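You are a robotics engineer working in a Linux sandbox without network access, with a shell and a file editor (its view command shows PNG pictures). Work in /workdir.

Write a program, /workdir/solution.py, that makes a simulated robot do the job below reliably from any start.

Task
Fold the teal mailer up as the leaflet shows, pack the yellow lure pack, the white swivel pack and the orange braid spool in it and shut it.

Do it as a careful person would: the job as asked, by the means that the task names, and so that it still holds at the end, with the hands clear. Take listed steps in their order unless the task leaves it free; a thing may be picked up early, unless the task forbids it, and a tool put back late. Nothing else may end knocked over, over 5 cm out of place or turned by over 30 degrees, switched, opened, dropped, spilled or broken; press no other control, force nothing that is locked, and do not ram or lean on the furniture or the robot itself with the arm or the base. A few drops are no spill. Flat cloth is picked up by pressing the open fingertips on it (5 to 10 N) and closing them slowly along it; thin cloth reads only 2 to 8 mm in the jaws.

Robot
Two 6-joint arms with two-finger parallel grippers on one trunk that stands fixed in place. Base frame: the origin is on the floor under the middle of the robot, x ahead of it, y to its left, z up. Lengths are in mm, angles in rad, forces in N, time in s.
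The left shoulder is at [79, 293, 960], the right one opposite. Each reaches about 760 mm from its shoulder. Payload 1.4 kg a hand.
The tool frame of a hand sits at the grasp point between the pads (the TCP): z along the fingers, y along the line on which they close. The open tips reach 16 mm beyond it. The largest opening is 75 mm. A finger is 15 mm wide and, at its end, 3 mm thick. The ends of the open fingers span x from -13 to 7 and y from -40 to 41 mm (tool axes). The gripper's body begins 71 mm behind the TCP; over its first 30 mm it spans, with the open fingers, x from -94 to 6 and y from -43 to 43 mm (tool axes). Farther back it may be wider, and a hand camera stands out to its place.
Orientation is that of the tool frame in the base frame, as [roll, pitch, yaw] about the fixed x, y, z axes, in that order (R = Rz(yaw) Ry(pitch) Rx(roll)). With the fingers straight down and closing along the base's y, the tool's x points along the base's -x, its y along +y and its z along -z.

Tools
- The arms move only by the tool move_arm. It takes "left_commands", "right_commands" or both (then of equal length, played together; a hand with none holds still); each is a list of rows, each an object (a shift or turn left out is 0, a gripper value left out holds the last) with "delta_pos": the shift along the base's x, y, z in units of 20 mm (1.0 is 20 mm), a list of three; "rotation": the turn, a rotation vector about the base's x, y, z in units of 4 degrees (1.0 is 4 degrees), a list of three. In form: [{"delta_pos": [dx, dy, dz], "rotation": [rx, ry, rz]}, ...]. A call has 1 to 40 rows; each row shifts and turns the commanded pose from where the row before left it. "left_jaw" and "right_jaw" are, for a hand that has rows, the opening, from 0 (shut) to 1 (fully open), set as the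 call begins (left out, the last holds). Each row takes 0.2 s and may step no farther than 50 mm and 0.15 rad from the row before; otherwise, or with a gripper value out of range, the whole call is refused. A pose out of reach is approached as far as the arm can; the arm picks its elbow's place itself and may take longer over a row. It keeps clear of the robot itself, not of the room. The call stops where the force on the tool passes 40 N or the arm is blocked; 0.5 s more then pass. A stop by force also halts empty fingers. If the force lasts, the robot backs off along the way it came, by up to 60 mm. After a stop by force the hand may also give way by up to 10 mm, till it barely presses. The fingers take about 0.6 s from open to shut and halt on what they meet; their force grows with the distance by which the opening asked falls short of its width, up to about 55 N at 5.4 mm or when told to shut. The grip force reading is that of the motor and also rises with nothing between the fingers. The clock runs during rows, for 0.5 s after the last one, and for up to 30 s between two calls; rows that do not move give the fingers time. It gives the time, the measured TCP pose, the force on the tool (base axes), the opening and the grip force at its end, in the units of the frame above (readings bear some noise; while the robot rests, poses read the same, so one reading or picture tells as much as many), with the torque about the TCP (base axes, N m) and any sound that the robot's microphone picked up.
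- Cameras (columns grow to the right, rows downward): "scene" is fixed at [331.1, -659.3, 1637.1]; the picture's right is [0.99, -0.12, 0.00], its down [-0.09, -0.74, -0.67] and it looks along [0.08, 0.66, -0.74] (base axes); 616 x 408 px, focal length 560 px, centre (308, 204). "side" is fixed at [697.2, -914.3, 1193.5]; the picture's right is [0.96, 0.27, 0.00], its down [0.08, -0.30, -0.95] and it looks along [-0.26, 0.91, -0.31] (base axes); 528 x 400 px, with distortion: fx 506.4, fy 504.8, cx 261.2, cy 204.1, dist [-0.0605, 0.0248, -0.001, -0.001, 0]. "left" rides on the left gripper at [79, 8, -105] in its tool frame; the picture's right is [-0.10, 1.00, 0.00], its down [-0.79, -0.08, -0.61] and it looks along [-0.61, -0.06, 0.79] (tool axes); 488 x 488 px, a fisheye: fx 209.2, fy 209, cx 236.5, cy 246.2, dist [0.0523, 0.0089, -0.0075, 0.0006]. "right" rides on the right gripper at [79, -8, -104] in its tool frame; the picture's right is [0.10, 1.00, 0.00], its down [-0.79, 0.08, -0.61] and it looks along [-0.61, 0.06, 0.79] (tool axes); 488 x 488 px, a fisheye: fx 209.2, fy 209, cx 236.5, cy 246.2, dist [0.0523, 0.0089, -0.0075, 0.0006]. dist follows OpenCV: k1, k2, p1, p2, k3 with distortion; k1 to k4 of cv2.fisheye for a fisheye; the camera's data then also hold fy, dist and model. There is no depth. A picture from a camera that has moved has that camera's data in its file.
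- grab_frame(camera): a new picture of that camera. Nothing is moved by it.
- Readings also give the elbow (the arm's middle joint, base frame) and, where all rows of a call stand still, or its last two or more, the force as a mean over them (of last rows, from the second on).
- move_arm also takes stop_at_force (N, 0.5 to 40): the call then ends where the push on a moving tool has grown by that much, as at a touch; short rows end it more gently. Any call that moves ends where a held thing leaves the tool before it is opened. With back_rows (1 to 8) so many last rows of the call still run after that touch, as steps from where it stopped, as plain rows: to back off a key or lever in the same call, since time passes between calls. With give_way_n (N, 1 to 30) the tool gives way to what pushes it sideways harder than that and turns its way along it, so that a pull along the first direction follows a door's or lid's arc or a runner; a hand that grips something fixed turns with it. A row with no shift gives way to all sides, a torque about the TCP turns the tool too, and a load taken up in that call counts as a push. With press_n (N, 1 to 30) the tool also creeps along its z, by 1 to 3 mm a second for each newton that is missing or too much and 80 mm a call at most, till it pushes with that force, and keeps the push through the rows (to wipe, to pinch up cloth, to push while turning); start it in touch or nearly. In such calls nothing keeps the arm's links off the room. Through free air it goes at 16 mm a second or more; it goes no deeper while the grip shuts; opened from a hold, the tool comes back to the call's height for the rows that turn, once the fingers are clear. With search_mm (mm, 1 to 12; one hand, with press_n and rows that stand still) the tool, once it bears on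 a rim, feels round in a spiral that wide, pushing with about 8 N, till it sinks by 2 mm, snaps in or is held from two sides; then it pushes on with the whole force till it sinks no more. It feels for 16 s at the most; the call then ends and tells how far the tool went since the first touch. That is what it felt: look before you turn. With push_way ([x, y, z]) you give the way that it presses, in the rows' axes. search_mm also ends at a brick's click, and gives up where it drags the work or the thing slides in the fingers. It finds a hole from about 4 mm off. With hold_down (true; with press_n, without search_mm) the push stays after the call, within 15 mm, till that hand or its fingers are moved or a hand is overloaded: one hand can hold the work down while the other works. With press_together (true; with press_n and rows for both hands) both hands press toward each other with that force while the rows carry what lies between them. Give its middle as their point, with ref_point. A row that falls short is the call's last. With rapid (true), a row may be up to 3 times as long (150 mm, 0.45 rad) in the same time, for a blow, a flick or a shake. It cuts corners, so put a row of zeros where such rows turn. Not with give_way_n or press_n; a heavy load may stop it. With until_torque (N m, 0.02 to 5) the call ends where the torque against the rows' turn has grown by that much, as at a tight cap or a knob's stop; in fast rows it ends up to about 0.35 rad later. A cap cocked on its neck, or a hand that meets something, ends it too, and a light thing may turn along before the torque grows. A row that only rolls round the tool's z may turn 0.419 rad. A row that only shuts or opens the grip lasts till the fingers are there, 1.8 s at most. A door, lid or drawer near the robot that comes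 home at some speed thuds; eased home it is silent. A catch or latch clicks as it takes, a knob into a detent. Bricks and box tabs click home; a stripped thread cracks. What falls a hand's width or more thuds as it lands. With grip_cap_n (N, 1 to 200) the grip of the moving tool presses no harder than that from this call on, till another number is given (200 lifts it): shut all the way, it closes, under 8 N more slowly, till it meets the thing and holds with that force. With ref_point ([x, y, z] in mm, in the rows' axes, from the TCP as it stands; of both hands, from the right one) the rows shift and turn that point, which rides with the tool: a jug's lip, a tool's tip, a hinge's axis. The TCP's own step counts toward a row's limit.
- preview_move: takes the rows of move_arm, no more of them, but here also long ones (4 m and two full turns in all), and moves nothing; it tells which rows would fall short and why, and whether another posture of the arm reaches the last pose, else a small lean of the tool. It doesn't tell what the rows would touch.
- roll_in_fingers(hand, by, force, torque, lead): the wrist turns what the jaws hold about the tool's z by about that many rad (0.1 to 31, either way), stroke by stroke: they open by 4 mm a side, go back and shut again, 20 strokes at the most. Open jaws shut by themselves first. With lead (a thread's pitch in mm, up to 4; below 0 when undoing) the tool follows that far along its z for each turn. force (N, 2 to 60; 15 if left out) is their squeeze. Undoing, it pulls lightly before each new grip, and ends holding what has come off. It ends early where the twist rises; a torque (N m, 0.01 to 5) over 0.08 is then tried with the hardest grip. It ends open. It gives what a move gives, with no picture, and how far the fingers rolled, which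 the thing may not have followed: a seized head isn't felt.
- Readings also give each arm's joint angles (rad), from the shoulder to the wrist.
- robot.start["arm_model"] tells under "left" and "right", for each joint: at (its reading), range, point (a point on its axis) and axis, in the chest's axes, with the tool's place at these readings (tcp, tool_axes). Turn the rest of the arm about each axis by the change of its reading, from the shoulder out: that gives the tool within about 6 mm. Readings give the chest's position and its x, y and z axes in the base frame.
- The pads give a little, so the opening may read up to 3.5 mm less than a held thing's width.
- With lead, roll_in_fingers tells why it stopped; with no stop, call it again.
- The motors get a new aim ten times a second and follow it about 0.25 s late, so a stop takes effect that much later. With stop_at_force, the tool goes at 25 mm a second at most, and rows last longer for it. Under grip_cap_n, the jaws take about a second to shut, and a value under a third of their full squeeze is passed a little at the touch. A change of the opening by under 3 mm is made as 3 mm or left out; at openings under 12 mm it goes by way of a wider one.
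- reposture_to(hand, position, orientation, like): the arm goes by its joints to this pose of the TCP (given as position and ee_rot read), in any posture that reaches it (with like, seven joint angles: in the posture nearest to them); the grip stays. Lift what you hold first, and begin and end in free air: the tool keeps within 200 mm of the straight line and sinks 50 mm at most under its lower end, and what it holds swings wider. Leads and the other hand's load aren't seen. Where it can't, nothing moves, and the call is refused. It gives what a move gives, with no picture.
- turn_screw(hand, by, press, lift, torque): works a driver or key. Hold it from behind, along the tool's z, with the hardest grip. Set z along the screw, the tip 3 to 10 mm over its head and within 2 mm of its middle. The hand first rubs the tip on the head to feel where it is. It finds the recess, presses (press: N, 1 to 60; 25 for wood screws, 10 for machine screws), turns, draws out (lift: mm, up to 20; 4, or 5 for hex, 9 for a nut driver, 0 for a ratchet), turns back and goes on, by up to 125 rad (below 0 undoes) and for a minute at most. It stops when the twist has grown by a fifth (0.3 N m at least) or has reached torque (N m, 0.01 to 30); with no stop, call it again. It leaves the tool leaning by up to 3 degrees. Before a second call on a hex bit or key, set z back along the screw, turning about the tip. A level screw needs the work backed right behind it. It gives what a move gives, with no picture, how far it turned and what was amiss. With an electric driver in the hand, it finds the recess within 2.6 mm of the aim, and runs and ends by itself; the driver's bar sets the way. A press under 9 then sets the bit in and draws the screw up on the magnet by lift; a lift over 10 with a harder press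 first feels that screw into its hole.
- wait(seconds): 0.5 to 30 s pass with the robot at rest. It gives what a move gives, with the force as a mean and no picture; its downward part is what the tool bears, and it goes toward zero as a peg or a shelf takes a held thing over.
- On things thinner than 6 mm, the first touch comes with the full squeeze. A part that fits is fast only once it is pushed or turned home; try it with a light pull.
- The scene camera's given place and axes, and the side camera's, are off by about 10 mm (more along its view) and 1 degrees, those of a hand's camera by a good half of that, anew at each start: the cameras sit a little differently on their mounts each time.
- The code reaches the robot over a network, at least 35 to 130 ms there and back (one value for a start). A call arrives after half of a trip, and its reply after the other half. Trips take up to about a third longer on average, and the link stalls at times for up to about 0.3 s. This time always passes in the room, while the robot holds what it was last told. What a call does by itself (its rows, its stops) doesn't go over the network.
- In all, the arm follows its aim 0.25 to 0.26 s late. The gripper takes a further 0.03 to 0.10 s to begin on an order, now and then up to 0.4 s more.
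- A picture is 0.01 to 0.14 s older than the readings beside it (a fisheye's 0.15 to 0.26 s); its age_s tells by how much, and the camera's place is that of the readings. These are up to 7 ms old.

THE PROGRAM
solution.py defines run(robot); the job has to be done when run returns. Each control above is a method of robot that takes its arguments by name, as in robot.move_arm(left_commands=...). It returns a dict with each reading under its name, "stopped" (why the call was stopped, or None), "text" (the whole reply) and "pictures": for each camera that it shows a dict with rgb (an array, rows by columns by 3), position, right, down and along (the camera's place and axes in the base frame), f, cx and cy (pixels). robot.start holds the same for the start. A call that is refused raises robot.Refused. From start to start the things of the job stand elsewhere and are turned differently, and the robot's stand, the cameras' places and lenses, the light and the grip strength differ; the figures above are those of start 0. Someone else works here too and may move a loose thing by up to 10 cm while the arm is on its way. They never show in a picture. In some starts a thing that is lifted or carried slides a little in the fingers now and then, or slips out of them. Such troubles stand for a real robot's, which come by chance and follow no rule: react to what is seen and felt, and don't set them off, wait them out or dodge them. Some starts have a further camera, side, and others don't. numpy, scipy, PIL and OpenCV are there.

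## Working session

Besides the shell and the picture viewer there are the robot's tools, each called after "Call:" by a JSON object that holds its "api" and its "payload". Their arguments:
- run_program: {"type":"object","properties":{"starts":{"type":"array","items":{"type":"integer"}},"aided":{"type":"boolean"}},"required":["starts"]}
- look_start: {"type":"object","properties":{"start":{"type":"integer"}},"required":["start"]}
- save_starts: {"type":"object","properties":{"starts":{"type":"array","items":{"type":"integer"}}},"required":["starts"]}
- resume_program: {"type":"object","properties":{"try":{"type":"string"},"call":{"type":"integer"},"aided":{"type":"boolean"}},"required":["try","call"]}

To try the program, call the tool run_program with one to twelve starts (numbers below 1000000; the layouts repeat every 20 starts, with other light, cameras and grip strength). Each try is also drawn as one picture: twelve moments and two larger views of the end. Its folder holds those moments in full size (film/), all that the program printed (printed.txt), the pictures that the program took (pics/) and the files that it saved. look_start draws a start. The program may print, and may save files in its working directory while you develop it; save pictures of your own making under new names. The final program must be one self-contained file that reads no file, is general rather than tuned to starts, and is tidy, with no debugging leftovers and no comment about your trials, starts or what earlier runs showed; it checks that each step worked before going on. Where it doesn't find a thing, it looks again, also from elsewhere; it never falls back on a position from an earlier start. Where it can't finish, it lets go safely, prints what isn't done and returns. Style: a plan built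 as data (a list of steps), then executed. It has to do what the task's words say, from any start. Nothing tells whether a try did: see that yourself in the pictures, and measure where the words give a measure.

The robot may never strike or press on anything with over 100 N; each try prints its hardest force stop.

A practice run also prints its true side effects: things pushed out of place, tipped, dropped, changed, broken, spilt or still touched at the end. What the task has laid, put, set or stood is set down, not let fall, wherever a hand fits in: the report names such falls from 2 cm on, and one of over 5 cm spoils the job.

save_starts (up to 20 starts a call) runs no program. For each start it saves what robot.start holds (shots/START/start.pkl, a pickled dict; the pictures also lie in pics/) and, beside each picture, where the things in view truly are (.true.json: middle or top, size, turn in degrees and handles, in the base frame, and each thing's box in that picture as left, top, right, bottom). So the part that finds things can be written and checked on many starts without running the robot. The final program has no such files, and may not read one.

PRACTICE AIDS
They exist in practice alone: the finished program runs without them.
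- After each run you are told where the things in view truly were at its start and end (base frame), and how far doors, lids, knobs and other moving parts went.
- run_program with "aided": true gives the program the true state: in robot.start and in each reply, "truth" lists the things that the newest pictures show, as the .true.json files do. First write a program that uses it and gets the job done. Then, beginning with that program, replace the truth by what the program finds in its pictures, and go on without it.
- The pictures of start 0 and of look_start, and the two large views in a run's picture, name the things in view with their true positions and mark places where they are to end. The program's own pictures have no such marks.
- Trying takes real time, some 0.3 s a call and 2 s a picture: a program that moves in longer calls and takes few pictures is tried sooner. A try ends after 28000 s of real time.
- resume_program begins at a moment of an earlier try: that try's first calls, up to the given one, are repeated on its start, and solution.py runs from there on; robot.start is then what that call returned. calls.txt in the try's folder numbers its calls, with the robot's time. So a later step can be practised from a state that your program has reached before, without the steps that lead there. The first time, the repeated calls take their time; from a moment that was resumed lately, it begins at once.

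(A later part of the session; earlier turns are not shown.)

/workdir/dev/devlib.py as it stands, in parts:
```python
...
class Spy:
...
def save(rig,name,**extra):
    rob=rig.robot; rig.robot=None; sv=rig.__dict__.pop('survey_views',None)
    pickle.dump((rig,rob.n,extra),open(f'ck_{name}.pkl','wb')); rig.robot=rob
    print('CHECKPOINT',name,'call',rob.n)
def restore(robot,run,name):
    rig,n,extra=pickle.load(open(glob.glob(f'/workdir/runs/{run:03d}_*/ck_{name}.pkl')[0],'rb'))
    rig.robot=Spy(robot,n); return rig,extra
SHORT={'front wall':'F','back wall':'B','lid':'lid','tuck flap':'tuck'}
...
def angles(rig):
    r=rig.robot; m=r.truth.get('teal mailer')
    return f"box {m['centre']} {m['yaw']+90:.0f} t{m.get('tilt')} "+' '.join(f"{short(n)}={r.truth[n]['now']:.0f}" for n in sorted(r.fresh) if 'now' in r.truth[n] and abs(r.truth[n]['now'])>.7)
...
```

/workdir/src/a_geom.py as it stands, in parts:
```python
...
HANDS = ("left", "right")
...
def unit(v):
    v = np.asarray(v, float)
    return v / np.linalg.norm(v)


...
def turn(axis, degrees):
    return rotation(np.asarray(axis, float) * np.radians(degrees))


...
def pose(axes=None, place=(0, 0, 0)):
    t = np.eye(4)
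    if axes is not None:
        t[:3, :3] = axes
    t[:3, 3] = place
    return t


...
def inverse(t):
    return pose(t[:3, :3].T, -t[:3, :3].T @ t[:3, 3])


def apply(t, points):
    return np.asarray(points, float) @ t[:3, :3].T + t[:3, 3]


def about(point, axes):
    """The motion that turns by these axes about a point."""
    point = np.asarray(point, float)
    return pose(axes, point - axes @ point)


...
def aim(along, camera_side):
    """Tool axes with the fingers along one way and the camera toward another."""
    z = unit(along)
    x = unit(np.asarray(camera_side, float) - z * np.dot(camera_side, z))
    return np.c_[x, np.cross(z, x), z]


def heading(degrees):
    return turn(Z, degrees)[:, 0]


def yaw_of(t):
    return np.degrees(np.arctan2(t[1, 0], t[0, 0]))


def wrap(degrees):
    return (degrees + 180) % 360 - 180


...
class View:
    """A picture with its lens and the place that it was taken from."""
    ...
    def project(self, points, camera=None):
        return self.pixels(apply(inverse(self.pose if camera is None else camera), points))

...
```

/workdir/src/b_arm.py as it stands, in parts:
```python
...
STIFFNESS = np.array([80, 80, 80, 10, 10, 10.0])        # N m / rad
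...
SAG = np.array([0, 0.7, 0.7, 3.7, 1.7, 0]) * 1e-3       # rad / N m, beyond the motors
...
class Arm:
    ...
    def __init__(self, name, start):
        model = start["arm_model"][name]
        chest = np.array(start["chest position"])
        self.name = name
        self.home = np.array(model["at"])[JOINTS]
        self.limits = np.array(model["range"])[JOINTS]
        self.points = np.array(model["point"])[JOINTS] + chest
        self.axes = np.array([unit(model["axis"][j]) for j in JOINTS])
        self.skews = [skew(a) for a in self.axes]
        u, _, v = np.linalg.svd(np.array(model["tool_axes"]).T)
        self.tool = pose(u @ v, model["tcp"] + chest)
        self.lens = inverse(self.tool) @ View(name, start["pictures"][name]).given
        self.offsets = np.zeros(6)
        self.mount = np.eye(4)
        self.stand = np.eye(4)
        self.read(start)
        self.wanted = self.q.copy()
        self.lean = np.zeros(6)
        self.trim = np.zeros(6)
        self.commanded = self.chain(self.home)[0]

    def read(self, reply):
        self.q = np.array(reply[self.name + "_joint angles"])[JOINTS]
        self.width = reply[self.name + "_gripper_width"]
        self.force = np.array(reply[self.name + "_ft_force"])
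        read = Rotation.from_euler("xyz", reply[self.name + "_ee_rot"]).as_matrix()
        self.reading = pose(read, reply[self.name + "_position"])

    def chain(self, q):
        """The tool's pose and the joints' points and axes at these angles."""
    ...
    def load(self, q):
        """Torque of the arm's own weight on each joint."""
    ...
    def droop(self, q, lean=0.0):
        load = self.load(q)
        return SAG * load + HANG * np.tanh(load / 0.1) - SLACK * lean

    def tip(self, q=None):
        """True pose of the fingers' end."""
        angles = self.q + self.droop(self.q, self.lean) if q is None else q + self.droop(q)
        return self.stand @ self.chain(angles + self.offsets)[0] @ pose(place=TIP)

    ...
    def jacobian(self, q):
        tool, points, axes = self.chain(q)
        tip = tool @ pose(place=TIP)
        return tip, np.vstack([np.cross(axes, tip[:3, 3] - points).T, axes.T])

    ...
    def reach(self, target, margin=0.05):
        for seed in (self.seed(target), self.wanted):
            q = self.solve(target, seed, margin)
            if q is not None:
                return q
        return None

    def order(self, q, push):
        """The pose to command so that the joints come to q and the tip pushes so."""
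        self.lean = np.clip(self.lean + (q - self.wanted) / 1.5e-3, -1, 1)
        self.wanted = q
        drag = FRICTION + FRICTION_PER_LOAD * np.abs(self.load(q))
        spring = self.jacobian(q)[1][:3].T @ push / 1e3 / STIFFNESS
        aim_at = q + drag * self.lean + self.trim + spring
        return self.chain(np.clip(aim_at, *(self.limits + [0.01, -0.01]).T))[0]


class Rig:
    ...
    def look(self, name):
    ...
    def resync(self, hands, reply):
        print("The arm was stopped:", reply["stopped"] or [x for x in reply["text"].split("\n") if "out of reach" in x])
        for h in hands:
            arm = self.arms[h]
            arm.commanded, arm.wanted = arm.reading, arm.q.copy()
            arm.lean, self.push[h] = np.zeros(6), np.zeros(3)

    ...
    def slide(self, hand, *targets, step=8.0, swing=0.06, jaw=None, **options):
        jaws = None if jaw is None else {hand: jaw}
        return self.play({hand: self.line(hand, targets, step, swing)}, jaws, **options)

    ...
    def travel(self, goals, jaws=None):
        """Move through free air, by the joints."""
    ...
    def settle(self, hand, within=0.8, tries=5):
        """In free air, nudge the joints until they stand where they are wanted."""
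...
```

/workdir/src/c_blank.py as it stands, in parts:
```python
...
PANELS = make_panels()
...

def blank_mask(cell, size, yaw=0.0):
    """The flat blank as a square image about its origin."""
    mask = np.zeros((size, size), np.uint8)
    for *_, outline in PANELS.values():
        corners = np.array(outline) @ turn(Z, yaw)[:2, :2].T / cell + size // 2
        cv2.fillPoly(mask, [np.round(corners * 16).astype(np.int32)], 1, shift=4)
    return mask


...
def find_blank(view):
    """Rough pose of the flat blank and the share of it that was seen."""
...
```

```bash
cd /workdir; cat > dev/shape.py <<'E'
from devlib import *
from scipy.spatial import ConvexHull
def box(x,y,z): return np.array([[a,b,c] for a in x for b in y for c in z],float)
def cyl(a,b,r,n=10):
    a,b=np.array(a,float),np.array(b,float); d=unit(b-a); e=unit(np.cross(d,[.3,.5,.8])); f=np.cross(d,e)
    ring=np.array([np.cos(t)*e+np.sin(t)*f for t in np.arange(n)*2*np.pi/n])*r
    return np.r_[a+ring,b+ring]
SEC=[(0,-5.5,2.5),(-20,-25,6),(-30,-34,9),(-47,-50,15),(-70,-90,25)]
def hand_parts(w,hand):
    P=[]
    for s in (1,-1):
        for (z0,x0,t0),(z1,x1,t1) in zip(SEC,SEC[1:]):
            P.append(np.r_[box((x0,6),(s*w/2,s*(w/2+t0)),(z0,)),box((x1,6),(s*w/2,s*(w/2+t1)),(z1,))])
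        P.append(box((-105,6),(s*w/2,s*(w/2+25)),(-70,-86)))
    P.append(box((-94,6),(-43,43),(-86,-117)))
    P.append(cyl((-44,0,-117),(-44,0,-205),31))
    sy=8 if hand=='left' else -8
    P.append(box((-14,70),(-10,10),(-125,-145))); P.append(box((62,102),(sy-20,sy+20),(-108,-148)))
    return P
def arm_parts(arm,q,w):
    t=arm.tip(q); P=[apply(t,p) for p in hand_parts(w,arm.name)]
    _,p,ax=arm.chain(q+arm.offsets); p=apply(arm.stand,p)
    c5=apply(t,[-44,0,-182])
    P.append(cyl(c5+ax[4]*-75,c5+ax[4]*35,32) if (p[4]-c5)@ax[4]<0 else cyl(c5+ax[4]*75,c5-ax[4]*35,32))
    P.append(cyl(p[4],p[3],35)); P.append(cyl(p[3]-ax[3]*38,p[3]+ax[3]*38,34))
    P.append(cyl(p[3],p[2]+unit(np.cross(ax[2],p[3]-p[2]))*0,32)); P.append(cyl(p[2],p[1],36))
    return P
def draw(im,view,parts,col,s=1):
    for p in parts:
        px=view.project(p)*s; cv2.polylines(im,[cv2.convexHull(np.round(px*4).astype(np.int32))],True,col,1,cv2.LINE_AA,2)
E
cat > tmp/sh.py <<'E'
import sys; sys.path.insert(0,'/workdir/dev')
from shape import *
ims=[]
for s,c in ((0,'side'),(8,'side'),(1,'side'),(2,'scene')):
    st=pickle.load(open(f'shots/{s}/start.pkl','rb'))
    if c not in st['pictures']: c='scene'
    v=View(c,st['pictures'][c]); b,_=find_blank(v)
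    im=cv2.resize(v.rgb,None,fx=2,fy=2,interpolation=cv2.INTER_CUBIC); im=np.clip(255*(im/255.)**.6,0,255).astype(np.uint8)
    A=[Arm(h,st) for h in HANDS]
    for a in A: draw(im,v,arm_parts(a,a.q,75),(255,255,0),2)
    cs=[v.project(apply(a.tip(),[-20,0,-140]))*2 for a in A]; cx,cy=min(cs,key=lambda c:np.linalg.norm(c-np.array(im.shape[1::-1])/2))
    im=cv2.copyMakeBorder(im,400,400,400,400,0); ims.append(im[int(cy)+150:int(cy)+650,int(cx)+100:int(cx)+700])
cv2.imwrite('tmp/a.png',np.vstack([np.hstack(ims[:2]),np.hstack(ims[2:])])[...,::-1])
E
python3 tmp/sh.py
```

```text
(no output)
```

View /workdir/tmp/a.png

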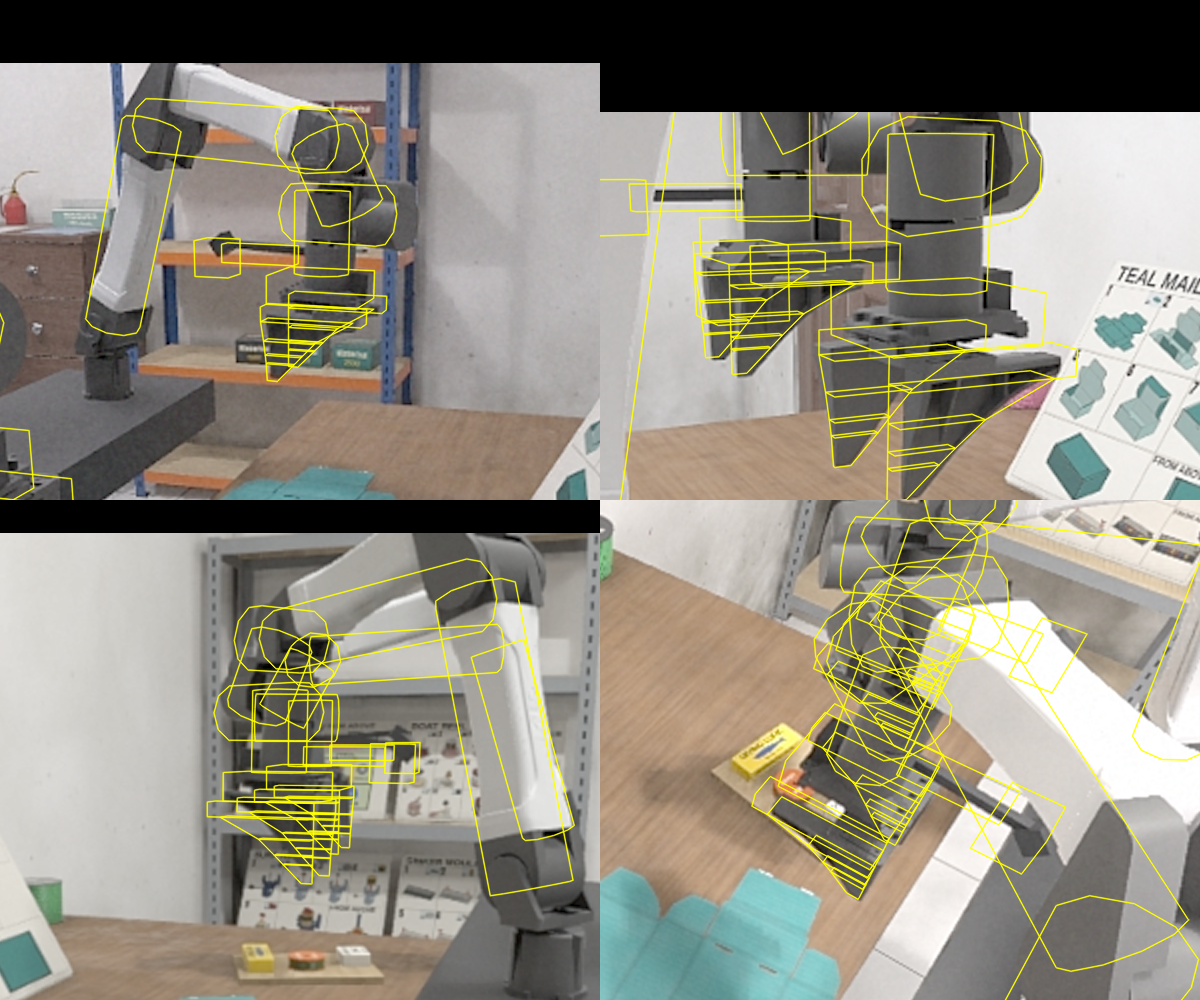

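```bash
cd /workdir; python3 - <<'E'
s=open('src/b_arm.py').read()
s=s.replace('''        angles = self.q + self.droop(self.q, self.lean) if q is None else q + self.droop(q)
''','''        angles = self.q + self.droop(self.q, self.lean) - self.bend if q is None else q + self.droop(q)
''')
s=s.replace('''        self.trim = np.zeros(6)
''','''        self.trim = np.zeros(6)
        self.bend = np.zeros(6)
''',1)
s=s.replace('''        spring = self.jacobian(q)[1][:3].T @ push / 1e3 / STIFFNESS
        aim_at = q + drag * self.lean + self.trim + spring
''','''        torque = self.jacobian(q)[1][:3].T @ push / 1e3
        self.bend = SAG * torque
        aim_at = q + drag * self.lean + self.trim + torque / STIFFNESS + self.bend
''')
s=s.replace("arm.lean, self.push[h] = np.zeros(6), np.zeros(3)","arm.lean, arm.bend, self.push[h] = np.zeros(6), np.zeros(6), np.zeros(3)")
open('src/b_arm.py','w').write(s)
s=open('src/c_blank.py').read()
s=s.replace('''def blank_mask(''','''def panel_poses(angles):
    """Where each panel lies in the mailer's frame, given the creases' angles in degrees."""
    poses = {}
    for name, (parent, point, axis, _) in PANELS.items():
        poses[name] = np.eye(4) if parent is None else poses[parent] @ about(
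            (*point, 0), turn(axis, angles.get(name, 0.0)))
    return poses


def blank_mask(''',1)
open('src/c_blank.py','w').write(s)
s=open('dev/devlib.py').read()
s=s.replace("    rig.robot=Spy(robot,n); return rig,extra","    for a in rig.arms.values(): a.__dict__.setdefault('bend',np.zeros(6))\n    rig.robot=Spy(robot,n); return rig,extra")
s+='''
LONG={'front':'front wall','back':'back wall','lid':'lid','tuck':'tuck flap'}
for _s in HANDS:
    for _a,_b in (('front ear','front ear'),('back ear','back ear'),('outer','outer wall'),('rim','wall top'),('inner','inner wall'),('wing','lid wing')): LONG[f'{_s} {_a}']=f'{_s} {_b}'
def true_box(rig):
    m=rig.robot.truth['teal mailer']; return pose(turn(Z,m['yaw']+90),[*m['centre'][:2],741.5])
def true_angles(rig): return {k:rig.robot.truth[v]['now'] for k,v in LONG.items() if v in rig.robot.truth}
'''
open('dev/devlib.py','w').write(s)
s=open('dev/shape.py').read()
s=s.replace("(-86,-117)))","(-86,-106)))").replace("(-44,0,-117),(-44,0,-205)","(-44,0,-106),(-44,0,-212)").replace("box((-14,70),(-10,10),(-125,-145))","box((-14,80),(-6,10) if hand=='left' else (-10,6),(-126,-138))").replace("box((62,102),(sy-20,sy+20),(-108,-148))","box((70,102),(sy-14,sy+14),(-114,-144))").replace("*-75","*-88").replace("*75","*88")
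s+='''
from scipy.spatial import cKDTree
def cloud(parts,d=4):
    out=[]
    for p in parts:
        h=ConvexHull(p)
        for a,b,c in p[h.simplices]:
            n=int(max(np.linalg.norm(b-a),np.linalg.norm(c-a))/d)+1
            i,j=np.meshgrid(range(n+1),range(n+1)); k=i+j<=n
            out.append(a+np.outer(i[k],b-a)/n+np.outer(j[k],c-a)/n)
    out=np.vstack(out); return out[np.unique(np.round(out/(d*.6)).astype(int),axis=0,return_index=True)[1]]
def box_parts(B,ang):
    P=panel_poses(ang)
    return {n:apply(B@P[n],[(u,v,z) for u,v in PANELS[n][3] for z in (-1.45,1.45)]) for n in PANELS}
def report(arms,poses,B,ang,label='',near=12,img=None):
    "poses: hand -> (pose,width)"
    C={}; txt=label+':'; allp={}
    for h,(t,w) in poses.items():
        q=arms[h].reach(t)
        if q is None: txt+=f' {h} UNREACHABLE'; parts=[apply(t,p) for p in hand_parts(w,h)]
        else:
            parts=arm_parts(arms[h],q,w); lim=np.minimum(q-arms[h].limits[:,0],arms[h].limits[:,1]-q); txt+=f' {h[0]}[j{lim.argmin()} {lim.min():.2f} el {q[2]:.1f}]'
        allp[h]=parts; c=C[h]=cloud(parts[:-1]); body=c[np.linalg.norm(c-t[:3,3],axis=1)>(22+w/2)]
        plat=np.linalg.norm(np.maximum(np.maximum(c-[150,400,890],[-150,-400,800]-c),0),axis=1).min()
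        board=np.linalg.norm(np.maximum(np.maximum(c-[560,-78,772],[270,-300,700]-c),0),axis=1).min()
        txt+=f' tab {body[:,2].min()-740:.0f}'+(f' PLAT {plat:.0f}' if plat<70 else '')+(f' BOARD {board:.0f}' if board<25 else '')+(f' XMAX {c[:,0].max():.0f}' if c[:,0].max()>630 else '')
        tr=cKDTree(body)
        for n,p in box_parts(B,ang).items():
            d=tr.query(cloud([p]))[0].min()
            if d<near and p[:,2].max()>746: txt+=f' {n}={d:.0f}'
        txt+=' |'
    if len(C)==2: txt+=f' hands {cKDTree(C["left"]).query(C["right"])[0].min():.0f}'
    print(txt)
    if img is not None:
        row=[]
        for ax in ((-Y,X),(-Y,Z),(X,Z)):
            im=np.full((300,400,3),255,np.uint8); c=B[:3,3]+[0,0,120]
            def px(p): return np.round(np.c_[(p-c)@ax[0],-(p-c)@ax[1]]*.6+[200,150]).astype(np.int32)
            for p in box_parts(B,ang).values(): cv2.polylines(im,[cv2.convexHull(px(p))],True,(140,140,0),1,cv2.LINE_AA)
            for h in allp:
                for p in allp[h]: cv2.polylines(im,[cv2.convexHull(px(p))],True,(0,0,200) if h=='left' else (200,0,0),1,cv2.LINE_AA)
            cv2.putText(im,label,(2,12),0,.45,(0,0,0)); row.append(im)
        img.append(np.hstack(row))
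def arms8():
    rig=pickle.load(open(glob.glob('/workdir/runs/007_*/ck_cal.pkl')[0],'rb'))[0]
    for a in rig.arms.values(): a.bend=np.zeros(6)
    return rig.arms
def lean(az,e): return -(np.cos(np.radians(e))*heading(az)+np.sin(np.radians(e))*Z)
'''
open('dev/shape.py','w').write(s)
E
cat > tmp/pa.py <<'E'
import sys; sys.path.insert(0,'/workdir/dev')
from shape import *
A=arms8(); B=pose(turn(Z,90),[400,150,741.5]); img=[]
def T(p,az,e,cam=Y): return B@pose(aim(lean(az,e),cam),p)
hold=(T([0,-10,1.5],180,32),0)
report(A,{'right':hold,'left':(T([230,0,0],0,90),75)},B,{},'tuck0')
report(A,{'right':hold,'left':(T([225,0,12],180,68),68)},B,{'tuck':28},'tuck1')
report(A,{'right':hold,'left':(T([262,0,0],0,35),0)},B,{'tuck':12},'scoop')
report(A,{'right':hold,'left':(T([210,0,120],0,20),0)},B,{'back':28,'lid':18,'tuck':15},'up')
report(A,{'right':hold,'left':(T([80,0,38],0,30),0)},B,{'back':60,'lid':5,'tuck':12},'60',img=img)
report(A,{'right':hold,'left':(T([17,0,26],0,50),0)},B,{'back':150,'lid':-10,'tuck':12},'150',img=img)
a={'back':88,'tuck':12}
report(A,{'left':(T([-78,0,0],0,90),75)},B,a,'front0')
report(A,{'left':(T([-72,0,12],0,68),68)},B,dict(a,front=28),'front1')
h2=(T([10,40,1.5],0,90),0)
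report(A,{'left':h2,'right':(T([-108,-40,0],180,35),0)},B,dict(a,front=12),'fscoop')
report(A,{'left':h2,'right':(T([-17,-40,26],180,40),0)},B,dict(a,front=150),'f150',img=img)
cv2.imwrite('tmp/a.png',np.vstack(img))
E
python3 tmp/pa.py
cat > solution.py <<'E'
import sys; sys.path.insert(0,'/workdir/dev')
from devlib import *
def run(robot):
    rig,ex=restore(robot,7,'cal'); B=ex['B']; L=rig.arms['left']
    goal=pose(turn(Z,90),[400,150,741.5])
    turnby=wrap(90-yaw_of(B))
    G=inverse(B)@pose(aim(-Z,heading(160-turnby/2)),B[:3,3]+[0,0,1.5])
    rig.travel({'left':pose(place=[0,0,50])@B@G},{'left':75}); rig.slide('left',pose(place=[0,0,6])@B@G); rig.settle('left'); rig.slide('left',B@G); rig.look('left')
    rig.push['left']=np.array([0,0,-10.]); rig.hold('left')
    def pr(): print(L.tip()[:3,3],round(yaw_of(L.tip()@inverse(G)),1),L.force,angles(rig))
    pr()
    mid=pose(B[:3,:3],[350,170,741.5]); rig.slide('left',mid@G); pr()
    for k in (1,2,3): rig.slide('left',pose(turn(Z,yaw_of(B)+turnby*k/3),[350,170,741.5])@G); pr()
    rig.slide('left',goal@G); pr()
    rig.push['left']=np.zeros(3); rig.slide('left',pose(place=[0,0,80])@L.tip(),step=10); rig.look('left'); pr()
    save(rig,'turned')
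E
```

```text
tuck0: r[j4 0.78 el 1.4] tab 6 | l[j3 0.89 el 1.8] tab 27 | hands 179
tuck1: r[j4 0.78 el 1.4] tab 6 | l[j3 0.93 el 1.8] tab 21 | hands 152
scoop: r[j4 0.78 el 1.4] tab 6 | left UNREACHABLE tab 5 tuck=3 | hands 259
up: r[j4 0.78 el 1.4] tab 6 | left UNREACHABLE tab 111 | hands 239
60: r[j4 0.78 el 1.4] tab 6 | l[j4 0.55 el 1.6] tab 42 back=5 lid=5 | hands 86
150: r[j4 0.78 el 1.4] tab 6 lid=0 tuck=0 right wing=0 | l[j4 0.85 el 1.8] tab 34 | hands 27
front0: l[j3 0.74 el 1.4] tab 27 |
front1: l[j3 1.02 el 1.7] tab 21 |
fscoop: l[j3 0.94 el 1.9] tab 16 lid=3 tuck=2 | r[j4 0.68 el 1.5] tab 5 BOARD 8 front=6 | hands 112
f150: l[j3 0.94 el 1.9] tab 16 front=5 lid=3 tuck=2 | r[j4 0.84 el 1.2] tab 32 | hands 18
```

View /workdir/tmp/a.png

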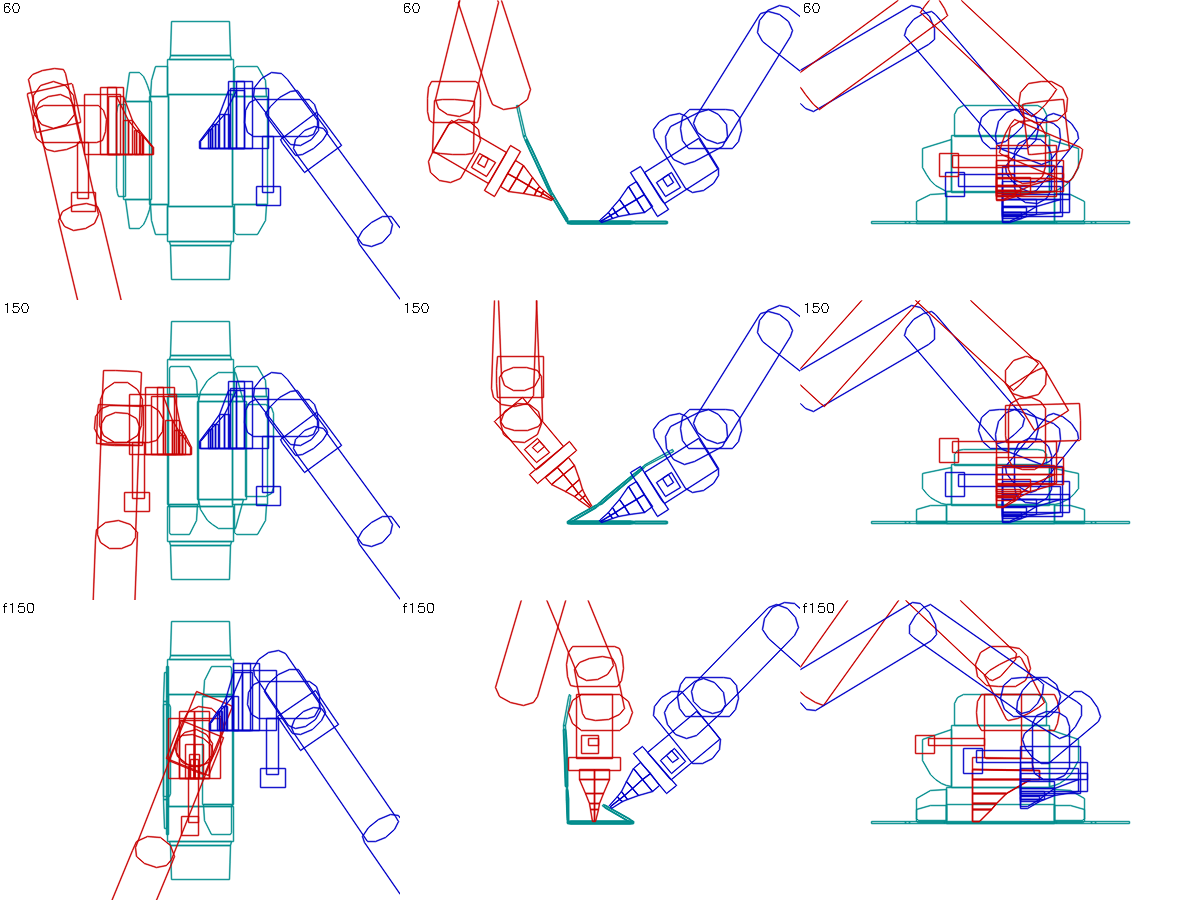

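Call:
{"api": "resume_program", "payload": {"try": "007_start8", "call": 71, "aided": true}}

```text
start 8: the program ran to its end; ended at 137 s after 14 calls; force stops 0; side effects: none; picture: runs/023_start8/film.png
truly, at the start (base frame, mm): teal mailer middle [347.0, 160.0, 741.0], turned -90.0 degrees; yellow lure pack middle [494.0, -191.0, 762.0], turned -89.0 degrees; teal mailer inside top [351.0, 160.0, 743.0], turned -90.0 degrees; white swivel pack middle [354.0, -203.0, 761.0], turned -89.0 degrees; orange braid spool middle [426.0, -172.0, 761.0], turned -89.0 degrees; teal mailer right inner wall middle [348.0, -27.0, 741.0], turned to 0.0 degrees (shut 90.0, open 0.0); teal mailer front wall middle [264.0, 160.0, 741.0], turned to 0.0 degrees (shut 90.0, open 0.0); teal mailer right wall top middle [348.0, 5.0, 741.0], turned to 0.0 degrees (shut 90.0, open 0.0); order board middle [426.0, -192.0, 746.0], turned -89.0 degrees; teal mailer right front ear middle [266.0, 46.0, 741.0], turned to -0.0 degrees (shut 90.0, open 0.0); teal mailer right outer wall middle [348.0, 37.0, 741.0], turned to -0.0 degrees (shut 90.0, open 0.0); teal mailer back wall middle [430.0, 160.0, 741.0], turned to -0.0 degrees (shut 90.0, open 0.0); teal mailer left front ear middle [265.0, 273.0, 741.0], turned to -0.0 degrees (shut 90.0, open 0.0); teal mailer left outer wall middle [347.0, 282.0, 741.0], turned to -0.0 degrees (shut 90.0, open 0.0); teal mailer right back ear middle [429.0, 47.0, 741.0], turned to 0.0 degrees (shut 90.0, open 0.0); teal mailer left wall top middle [346.0, 315.0, 741.0], turned to 0.0 degrees (shut 90.0, open 0.0)
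truly, at the end (base frame, mm): teal mailer middle [338.0, 172.0, 742.0], turned -89.0 degrees; yellow lure pack middle [494.0, -191.0, 762.0], turned -89.0 degrees; teal mailer inside top [342.0, 172.0, 743.0], turned -89.0 degrees; white swivel pack middle [354.0, -203.0, 761.0], turned -89.0 degrees; orange braid spool middle [426.0, -172.0, 761.0], turned -89.0 degrees; teal mailer back wall middle [422.0, 173.0, 741.0], turned to 0.0 degrees (shut 90.0, open 0.0); teal mailer right back ear middle [422.0, 60.0, 742.0], turned to 0.1 degrees (shut 90.0, open 0.0); teal mailer lid middle [503.0, 175.0, 742.0], turned to -0.0 degrees (shut 90.0, open 0.0); teal mailer left back ear middle [418.0, 287.0, 742.0], turned to 0.0 degrees (shut 90.0, open 0.0); teal mailer right outer wall middle [341.0, 49.0, 742.0], turned to 0.0 degrees (shut 90.0, open 0.0); teal mailer front wall middle [256.0, 170.0, 742.0], turned to 0.0 degrees (shut 90.0, open 0.0); teal mailer left outer wall middle [336.0, 294.0, 742.0], turned to 0.0 degrees (shut 90.0, open 0.0); teal mailer right lid wing middle [506.0, 72.0, 742.0], turned to 0.0 degrees (shut 90.0, open 0.0); teal mailer right wall top middle [342.0, 17.0, 742.0], turned to -0.0 degrees (shut 90.0, open 0.0); teal mailer left lid wing middle [501.0, 278.0, 742.0], turned to 0.0 degrees (shut 90.0, open 0.0); teal mailer right front ear middle [259.0, 57.0, 742.0], turned to 0.0 degrees (shut 90.0, open 0.0)
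truly, parts that move: teal mailer right inner wall turns from 90 (shut) to 0 (open) degrees: 0 at the start, 0 to 0 on the way, 0 at the end; teal mailer front wall turns from 90 (shut) to 0 (open) degrees: 0 at the start, 0 to 0 on the way, 0 at the end; teal mailer right wall top turns from 90 (shut) to 0 (open) degrees: 0 at the start, 0 to 0 on the way, -0 at the end; teal mailer right front ear turns from 90 (shut) to 0 (open) degrees: -0 at the start, -0 to -0 on the way, 0 at the end; teal mailer right outer wall turns from 90 (shut) to 0 (open) degrees: -0 at the start, -0 to -0 on the way, 0 at the end; teal mailer back wall turns from 90 (shut) to 0 (open) degrees: -0 at the start, -0 to -0 on the way, 0 at the end; teal mailer left front ear turns from 90 (shut) to 0 (open) degrees: -0 at the start, -0 to -0 on the way, 0 at the end; teal mailer left outer wall turns from 90 (shut) to 0 (open) degrees: -0 at the start, -0 to -0 on the way, 0 at the end
[347.1 157.2 742.4] 0.6 [ 0.2 -0.6 11.1] box [347.0, 160.0, 741.0] 0 t0 
[348.2 158.8 743.1] 0.4 [-1.2 -4.   9.2] box [347.0, 160.0, 741.0] 0 t0 
[363.1 153.6 742.8] 29.0 [-1.3 -2.4 10.2] box [349.0, 165.0, 741.0] 0 t0 
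[379.2 153.6 744.4] 59.0 [ 3.6 -3.7  7.7] box [348.0, 167.0, 741.0] 0 t0 
[384.1 166.7 744.9] 89.4 [ 5.1 -0.7  8.1] box [339.0, 172.0, 741.0] 1 t0 
[388.2 164.7 744.4] 89.9 [-2.2  4.8 14.2] box [338.0, 172.0, 742.0] 1 t0 
[387.5 164.9 823. ] 89.8 [ 0.   0.3 -1.3] box [338.0, 172.0, 742.0] 1 t0 
CHECKPOINT turned call 85
```

```bash
cd /workdir; cat > tmp/pa.py <<'E'
import sys; sys.path.insert(0,'/workdir/dev')
from shape import *
A=arms8()
for yaw in (95,105):
  B=pose(turn(Z,yaw),[395,160,741.5]); img=[]; print(yaw)
  def T(p,az,e,cam=Y): return B@pose(aim(lean(az,e),cam),p)
  hold=(T([0,0,1.5],170,35),0)
  for az in (0,15):
    report(A,{'right':hold,'left':(T([262,0,0],az,35,heading(az+90)),0)},B,{'tuck':12},'scoop')
    report(A,{'right':hold,'left':(T([210,0,120],az,25,heading(az+90)),0)},B,{'back':28,'lid':18,'tuck':15},'up')
  report(A,{'right':(T([-45,0,1.5],170,33),0),'left':(T([17,0,26],0,50),0)},B,{'back':150,'lid':-5,'tuck':12},'150',img=img)
  a={'back':88,'tuck':12}
  h2=(T([8,65,1.5],90,70),0)
  report(A,{'left':h2,'right':(T([-108,-45,0],175,35),0)},B,dict(a,front=12),'fscoop')
  report(A,{'left':h2,'right':(T([-17,-45,26],175,35),0)},B,dict(a,front=150),'f150',img=img)
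cv2.imwrite('tmp/a.png',np.vstack(img))
E
python3 tmp/pa.py
cat > solution.py <<'E'
import sys; sys.path.insert(0,'/workdir/dev')
from devlib import *
def run(robot):
    rig,ex=restore(robot,7,'cal'); B=ex['B']; L=rig.arms['left']
    def pr(*a): print(*a,L.tip()[:3,3],L.force,angles(rig))
    def down(p):
        d=np.r_[p[:2]-L.points[0,:2],0]; r=np.linalg.norm(d); d/=r
        t=np.radians(np.clip((r-400)*.2,0,35)); return pose(aim(d*np.sin(t)-Z*np.cos(t),-d),[*p[:2],p[2]+5.5*np.sin(t)])
    def drag(to):
        B=true_box(rig); p=B[:3,3]+[0,0,1.5]; d=np.r_[np.array(to)-p[:2],0]
        rig.travel({'left':down(p+[0,0,40])},{'left':0}); rig.slide('left',down(p+[0,0,4]),down(p)); rig.push['left']=np.array([0,0,-6.]); rig.hold('left'); pr('press')
        rig.push['left']=np.array([0,0,-6.])+3*unit(d)
        for k in (.5,1): rig.slide('left',down(p+d*k),step=5); pr('drag')
        rig.push['left']=np.array([0,0,-6.]); rig.hold('left'); pr()
        rig.push['left']=np.zeros(3); rig.slide('left',down(p+d+[0,0,40])); pr()
    def push(by):
        B=true_box(rig); c=apply(B,[-70,0,0])
        def P(a,v,z): return down(apply(about(c,turn(Z,a))@B,[175,v,z-1.5]))
        rig.travel({'left':P(0,-145,40)},{'left':0}); rig.slide('left',P(0,-145,4),P(0,-145,0)); rig.push['left']=np.array([0,0,-3.]); rig.hold('left'); pr('press')
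        for a in np.linspace(0,by,4):
            rig.push['left']=np.array([0,0,-3.])+1.5*(about(c,turn(Z,a))@B)[:3,1]
            rig.slide('left',P(a,-134,0),step=5); pr(a); print('   ',apply(inverse(true_box(rig)),L.tip()[:3,3]))
        rig.push['left']=np.zeros(3); rig.slide('left',P(by,-140,40)); pr()
    rig.look('left'); push(50); drag((380,150)); push(105-yaw_of(true_box(rig))); drag((395,160))
    rig.look('left'); pr()
    save(rig,'turned')
E
```

```text
95
scoop: r[j4 0.91 el 1.6] tab 9 | l[j3 0.09 el 1.1] tab 5 tuck=3 | hands 258
up: r[j4 0.91 el 1.6] tab 9 | left UNREACHABLE tab 119 | hands 238
scoop: r[j4 0.91 el 1.6] tab 9 | l[j3 0.42 el 1.4] tab 5 tuck=8 | hands 257
up: r[j4 0.91 el 1.6] tab 9 | l[j3 0.18 el 1.5] tab 119 | hands 237
150: r[j4 0.83 el 1.7] tab 7 lid=10 tuck=1 | l[j4 0.85 el 1.9] tab 34 | hands 63
fscoop: l[j2 0.66 el 2.4] tab 21 PLAT 33 lid=5 left wing=4 | r[j4 0.70 el 1.5] tab 7 BOARD 23 front=7 | hands 129
f150: l[j2 0.66 el 2.4] tab 21 PLAT 33 front=2 lid=5 left front ear=9 left wing=4 | r[j4 0.79 el 1.2] tab 32 | hands 48
105
scoop: r[j4 0.78 el 1.3] tab 8 | l[j3 0.39 el 1.5] tab 5 tuck=3 | hands 258
up: r[j4 0.78 el 1.3] tab 8 | l[j3 0.10 el 1.6] tab 116 | hands 238
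scoop: r[j4 0.78 el 1.3] tab 8 | l[j4 0.67 el 1.8] tab 5 PLAT 59 tuck=8 | hands 257
up: r[j4 0.78 el 1.3] tab 8 | l[j3 0.45 el 1.9] tab 119 PLAT 45 | hands 237
150: r[j4 0.70 el 1.5] tab 7 lid=10 tuck=1 | l[j4 0.87 el 2.1] tab 34 | hands 63
fscoop: l[j2 0.72 el 2.3] tab 21 PLAT 34 lid=5 tuck=7 left wing=4 | r[j4 0.62 el 1.0] tab 7 BOARD 22 front=6 | hands 129
f150: l[j2 0.72 el 2.3] tab 21 PLAT 34 front=2 lid=5 tuck=7 left front ear=9 left wing=4 | r[j4 0.69 el 0.8] tab 32 | hands 48
```

Call:
{"api": "resume_program", "payload": {"try": "007_start8", "call": 71, "aided": true}}

```text
start 8: the program ran to its end; ended at 187 s after 32 calls; force stops 0; side effects: none; picture: runs/024_start8/film.png
truly, at the start (base frame, mm): teal mailer middle [347.0, 160.0, 741.0], turned -90.0 degrees; yellow lure pack middle [494.0, -191.0, 762.0], turned -89.0 degrees; teal mailer inside top [351.0, 160.0, 743.0], turned -90.0 degrees; white swivel pack middle [354.0, -203.0, 761.0], turned -89.0 degrees; orange braid spool middle [426.0, -172.0, 761.0], turned -89.0 degrees; teal mailer right inner wall middle [348.0, -27.0, 741.0], turned to 0.0 degrees (shut 90.0, open 0.0); teal mailer front wall middle [264.0, 160.0, 741.0], turned to 0.0 degrees (shut 90.0, open 0.0); teal mailer right wall top middle [348.0, 5.0, 741.0], turned to 0.0 degrees (shut 90.0, open 0.0); order board middle [426.0, -192.0, 746.0], turned -89.0 degrees; teal mailer right front ear middle [266.0, 46.0, 741.0], turned to -0.0 degrees (shut 90.0, open 0.0); teal mailer right outer wall middle [348.0, 37.0, 741.0], turned to -0.0 degrees (shut 90.0, open 0.0); teal mailer back wall middle [430.0, 160.0, 741.0], turned to -0.0 degrees (shut 90.0, open 0.0); teal mailer left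 front ear middle [265.0, 273.0, 741.0], turned to -0.0 degrees (shut 90.0, open 0.0); teal mailer left outer wall middle [347.0, 282.0, 741.0], turned to -0.0 degrees (shut 90.0, open 0.0); teal mailer right back ear middle [429.0, 47.0, 741.0], turned to 0.0 degrees (shut 90.0, open 0.0); teal mailer left wall top middle [346.0, 315.0, 741.0], turned to 0.0 degrees (shut 90.0, open 0.0)
truly, at the end (base frame, mm): teal mailer middle [366.0, 164.0, 742.0], turned 15.0 degrees; yellow lure pack middle [494.0, -191.0, 762.0], turned -89.0 degrees; teal mailer inside top [365.0, 167.0, 743.0], turned 15.0 degrees; white swivel pack middle [354.0, -203.0, 761.0], turned -89.0 degrees; orange braid spool middle [426.0, -172.0, 761.0], turned -89.0 degrees; teal mailer front wall middle [387.0, 84.0, 742.0], turned to 0.1 degrees (shut 90.0, open 0.0); teal mailer back wall middle [344.0, 244.0, 741.0], turned to -0.0 degrees (shut 90.0, open 0.0); teal mailer right outer wall middle [484.0, 196.0, 742.0], turned to 0.0 degrees (shut 90.0, open 0.0); teal mailer right front ear middle [497.0, 115.0, 742.0], turned to 0.1 degrees (shut 90.0, open 0.0); teal mailer right back ear middle [454.0, 272.0, 742.0], turned to 0.1 degrees (shut 90.0, open 0.0); teal mailer right wall top middle [515.0, 204.0, 742.0], turned to 0.0 degrees (shut 90.0, open 0.0); teal mailer left outer wall middle [247.0, 131.0, 742.0], turned to 0.0 degrees (shut 90.0, open 0.0); teal mailer left front ear middle [277.0, 55.0, 742.0], turned to 0.0 degrees (shut 90.0, open 0.0); teal mailer right inner wall middle [546.0, 212.0, 742.0], turned to 0.0 degrees (shut 90.0, open 0.0); teal mailer left back ear middle [235.0, 212.0, 742.0], turned to 0.2 degrees (shut 90.0, open 0.0); teal mailer lid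 middle [322.0, 322.0, 742.0], turned to 0.0 degrees (shut 90.0, open 0.0)
truly, parts that move: teal mailer right inner wall turns from 90 (shut) to 0 (open) degrees: 0 at the start, 0 to 0 on the way, 0 at the end; teal mailer front wall turns from 90 (shut) to 0 (open) degrees: 0 at the start, 0 to 0.1 on the way, 0.1 at the end; teal mailer right wall top turns from 90 (shut) to 0 (open) degrees: 0 at the start, 0 to 0 on the way, 0 at the end; teal mailer right front ear turns from 90 (shut) to 0 (open) degrees: -0 at the start, -0 to 0.1 on the way, 0.1 at the end; teal mailer right outer wall turns from 90 (shut) to 0 (open) degrees: -0 at the start, -0 to 0.1 on the way, 0 at the end; teal mailer back wall turns from 90 (shut) to 0 (open) degrees: -0 at the start, -0 to -0 on the way, -0 at the end; teal mailer left front ear turns from 90 (shut) to 0 (open) degrees: -0 at the start, -0 to -0 on the way, 0 at the end; teal mailer left outer wall turns from 90 (shut) to 0 (open) degrees: -0 at the start, -0.2 to -0 on the way, 0 at the end
press [515.7   9.6 742.7] [-1.   0.9  7.3] box [347.0, 160.0, 741.0] 0 t0 
0.0 [515.4  14.8 742.4] [ 1.5 -3.5  2.4] box [347.0, 160.0, 741.0] 0 t0 
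    [ 168.4 -145.2    0.9]
16.666666666666668 [538.2  94.7 740.9] [-4.9 -2.4  6.1] box [340.0, 188.0, 742.0] 13 t0 
    [ 172.1 -135.5   -0.6]
33.333333333333336 [547.3 183.1 741.3] [-0.2 -0.5  2.7] box [326.0, 217.0, 742.0] 29 t0 
    [ 177.1 -136.9   -0.2]
50.0 [527.4 262.1 740.7] [-1.1 -0.3  1. ] box [304.0, 237.0, 742.0] 44 t0 
    [ 178.1 -137.1   -0.8]
[539.2 259.2 777.9] [-0.1  0.9 -0.5] box [303.0, 237.0, 742.0] 44 t0 
press [301.5 237.6 742.8] [ 0.8 -0.1  7.8] box [303.0, 237.0, 741.0] 44 t0 
drag [339.9 193.1 742.4] [-4.5  2.9  6.4] box [331.0, 205.0, 741.0] 46 t0 
drag [378.2 149.6 742.6] [-3.1  3.7  6.5] box [357.0, 173.0, 741.0] 47 t0 
[378.3 150.4 742.3] [-0.7  1.5  7.3] box [357.0, 173.0, 741.0] 47 t0 
[377.7 148.8 780.4] [ 0.2  0.  -1.7] box [357.0, 173.0, 742.0] 47 t0 
press [578.5 202.7 740.9] [0.6 0.4 9.5] box [357.0, 173.0, 742.0] 47 t0 
0.0 [578.2 205.9 742.3] [ 5.1 -2.   1.4] box [357.0, 173.0, 742.0] 47 t0 
    [ 175.  -139.4    0.8]
19.333333333333332 [524.7 288.9 740.6] [ 1.5 -2.1  0.7] box [325.0, 187.0, 742.0] 64 t0 
    [ 179.1 -134.8   -0.9]
38.666666666666664 [456.  352.3 739.4] [ 0.5 -1.   4.2] box [295.0, 189.0, 742.0] 81 t0 
    [ 186.5 -133.5   -2.1]
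58.0 [381.7 389.2 739.6] [4.5 0.  2.6] box [270.0, 185.0, 742.0] 97 t0 
    [ 189.  -135.7   -1.9]
[380.  393.7 777.7] [-0.2  0.1 -2.1] box [268.0, 185.0, 742.0] 99 t0 
press [264.2 185.5 742.9] [-0.2 -0.2  7.9] box [268.0, 185.0, 741.0] 99 t0 
drag [330.7 170.5 742.4] [-4.5  0.8  7.4] box [319.0, 173.0, 741.0] 103 t0 
drag [392.5 157.9 742.2] [-5.8  1.7  5.7] box [364.0, 164.0, 741.0] 105 t0 
[394.3 157.2 742.3] [-2.4  0.   6.4] box [366.0, 163.0, 741.0] 105 t0 
[393.2 158.9 779.9] [-0.3 -0.7 -1.1] box [366.0, 164.0, 742.0] 105 t0 
[393.2 158.9 779.9] [-0.3 -0.7 -1.1] box [366.0, 164.0, 742.0] 105 t0 
CHECKPOINT turned call 103
```

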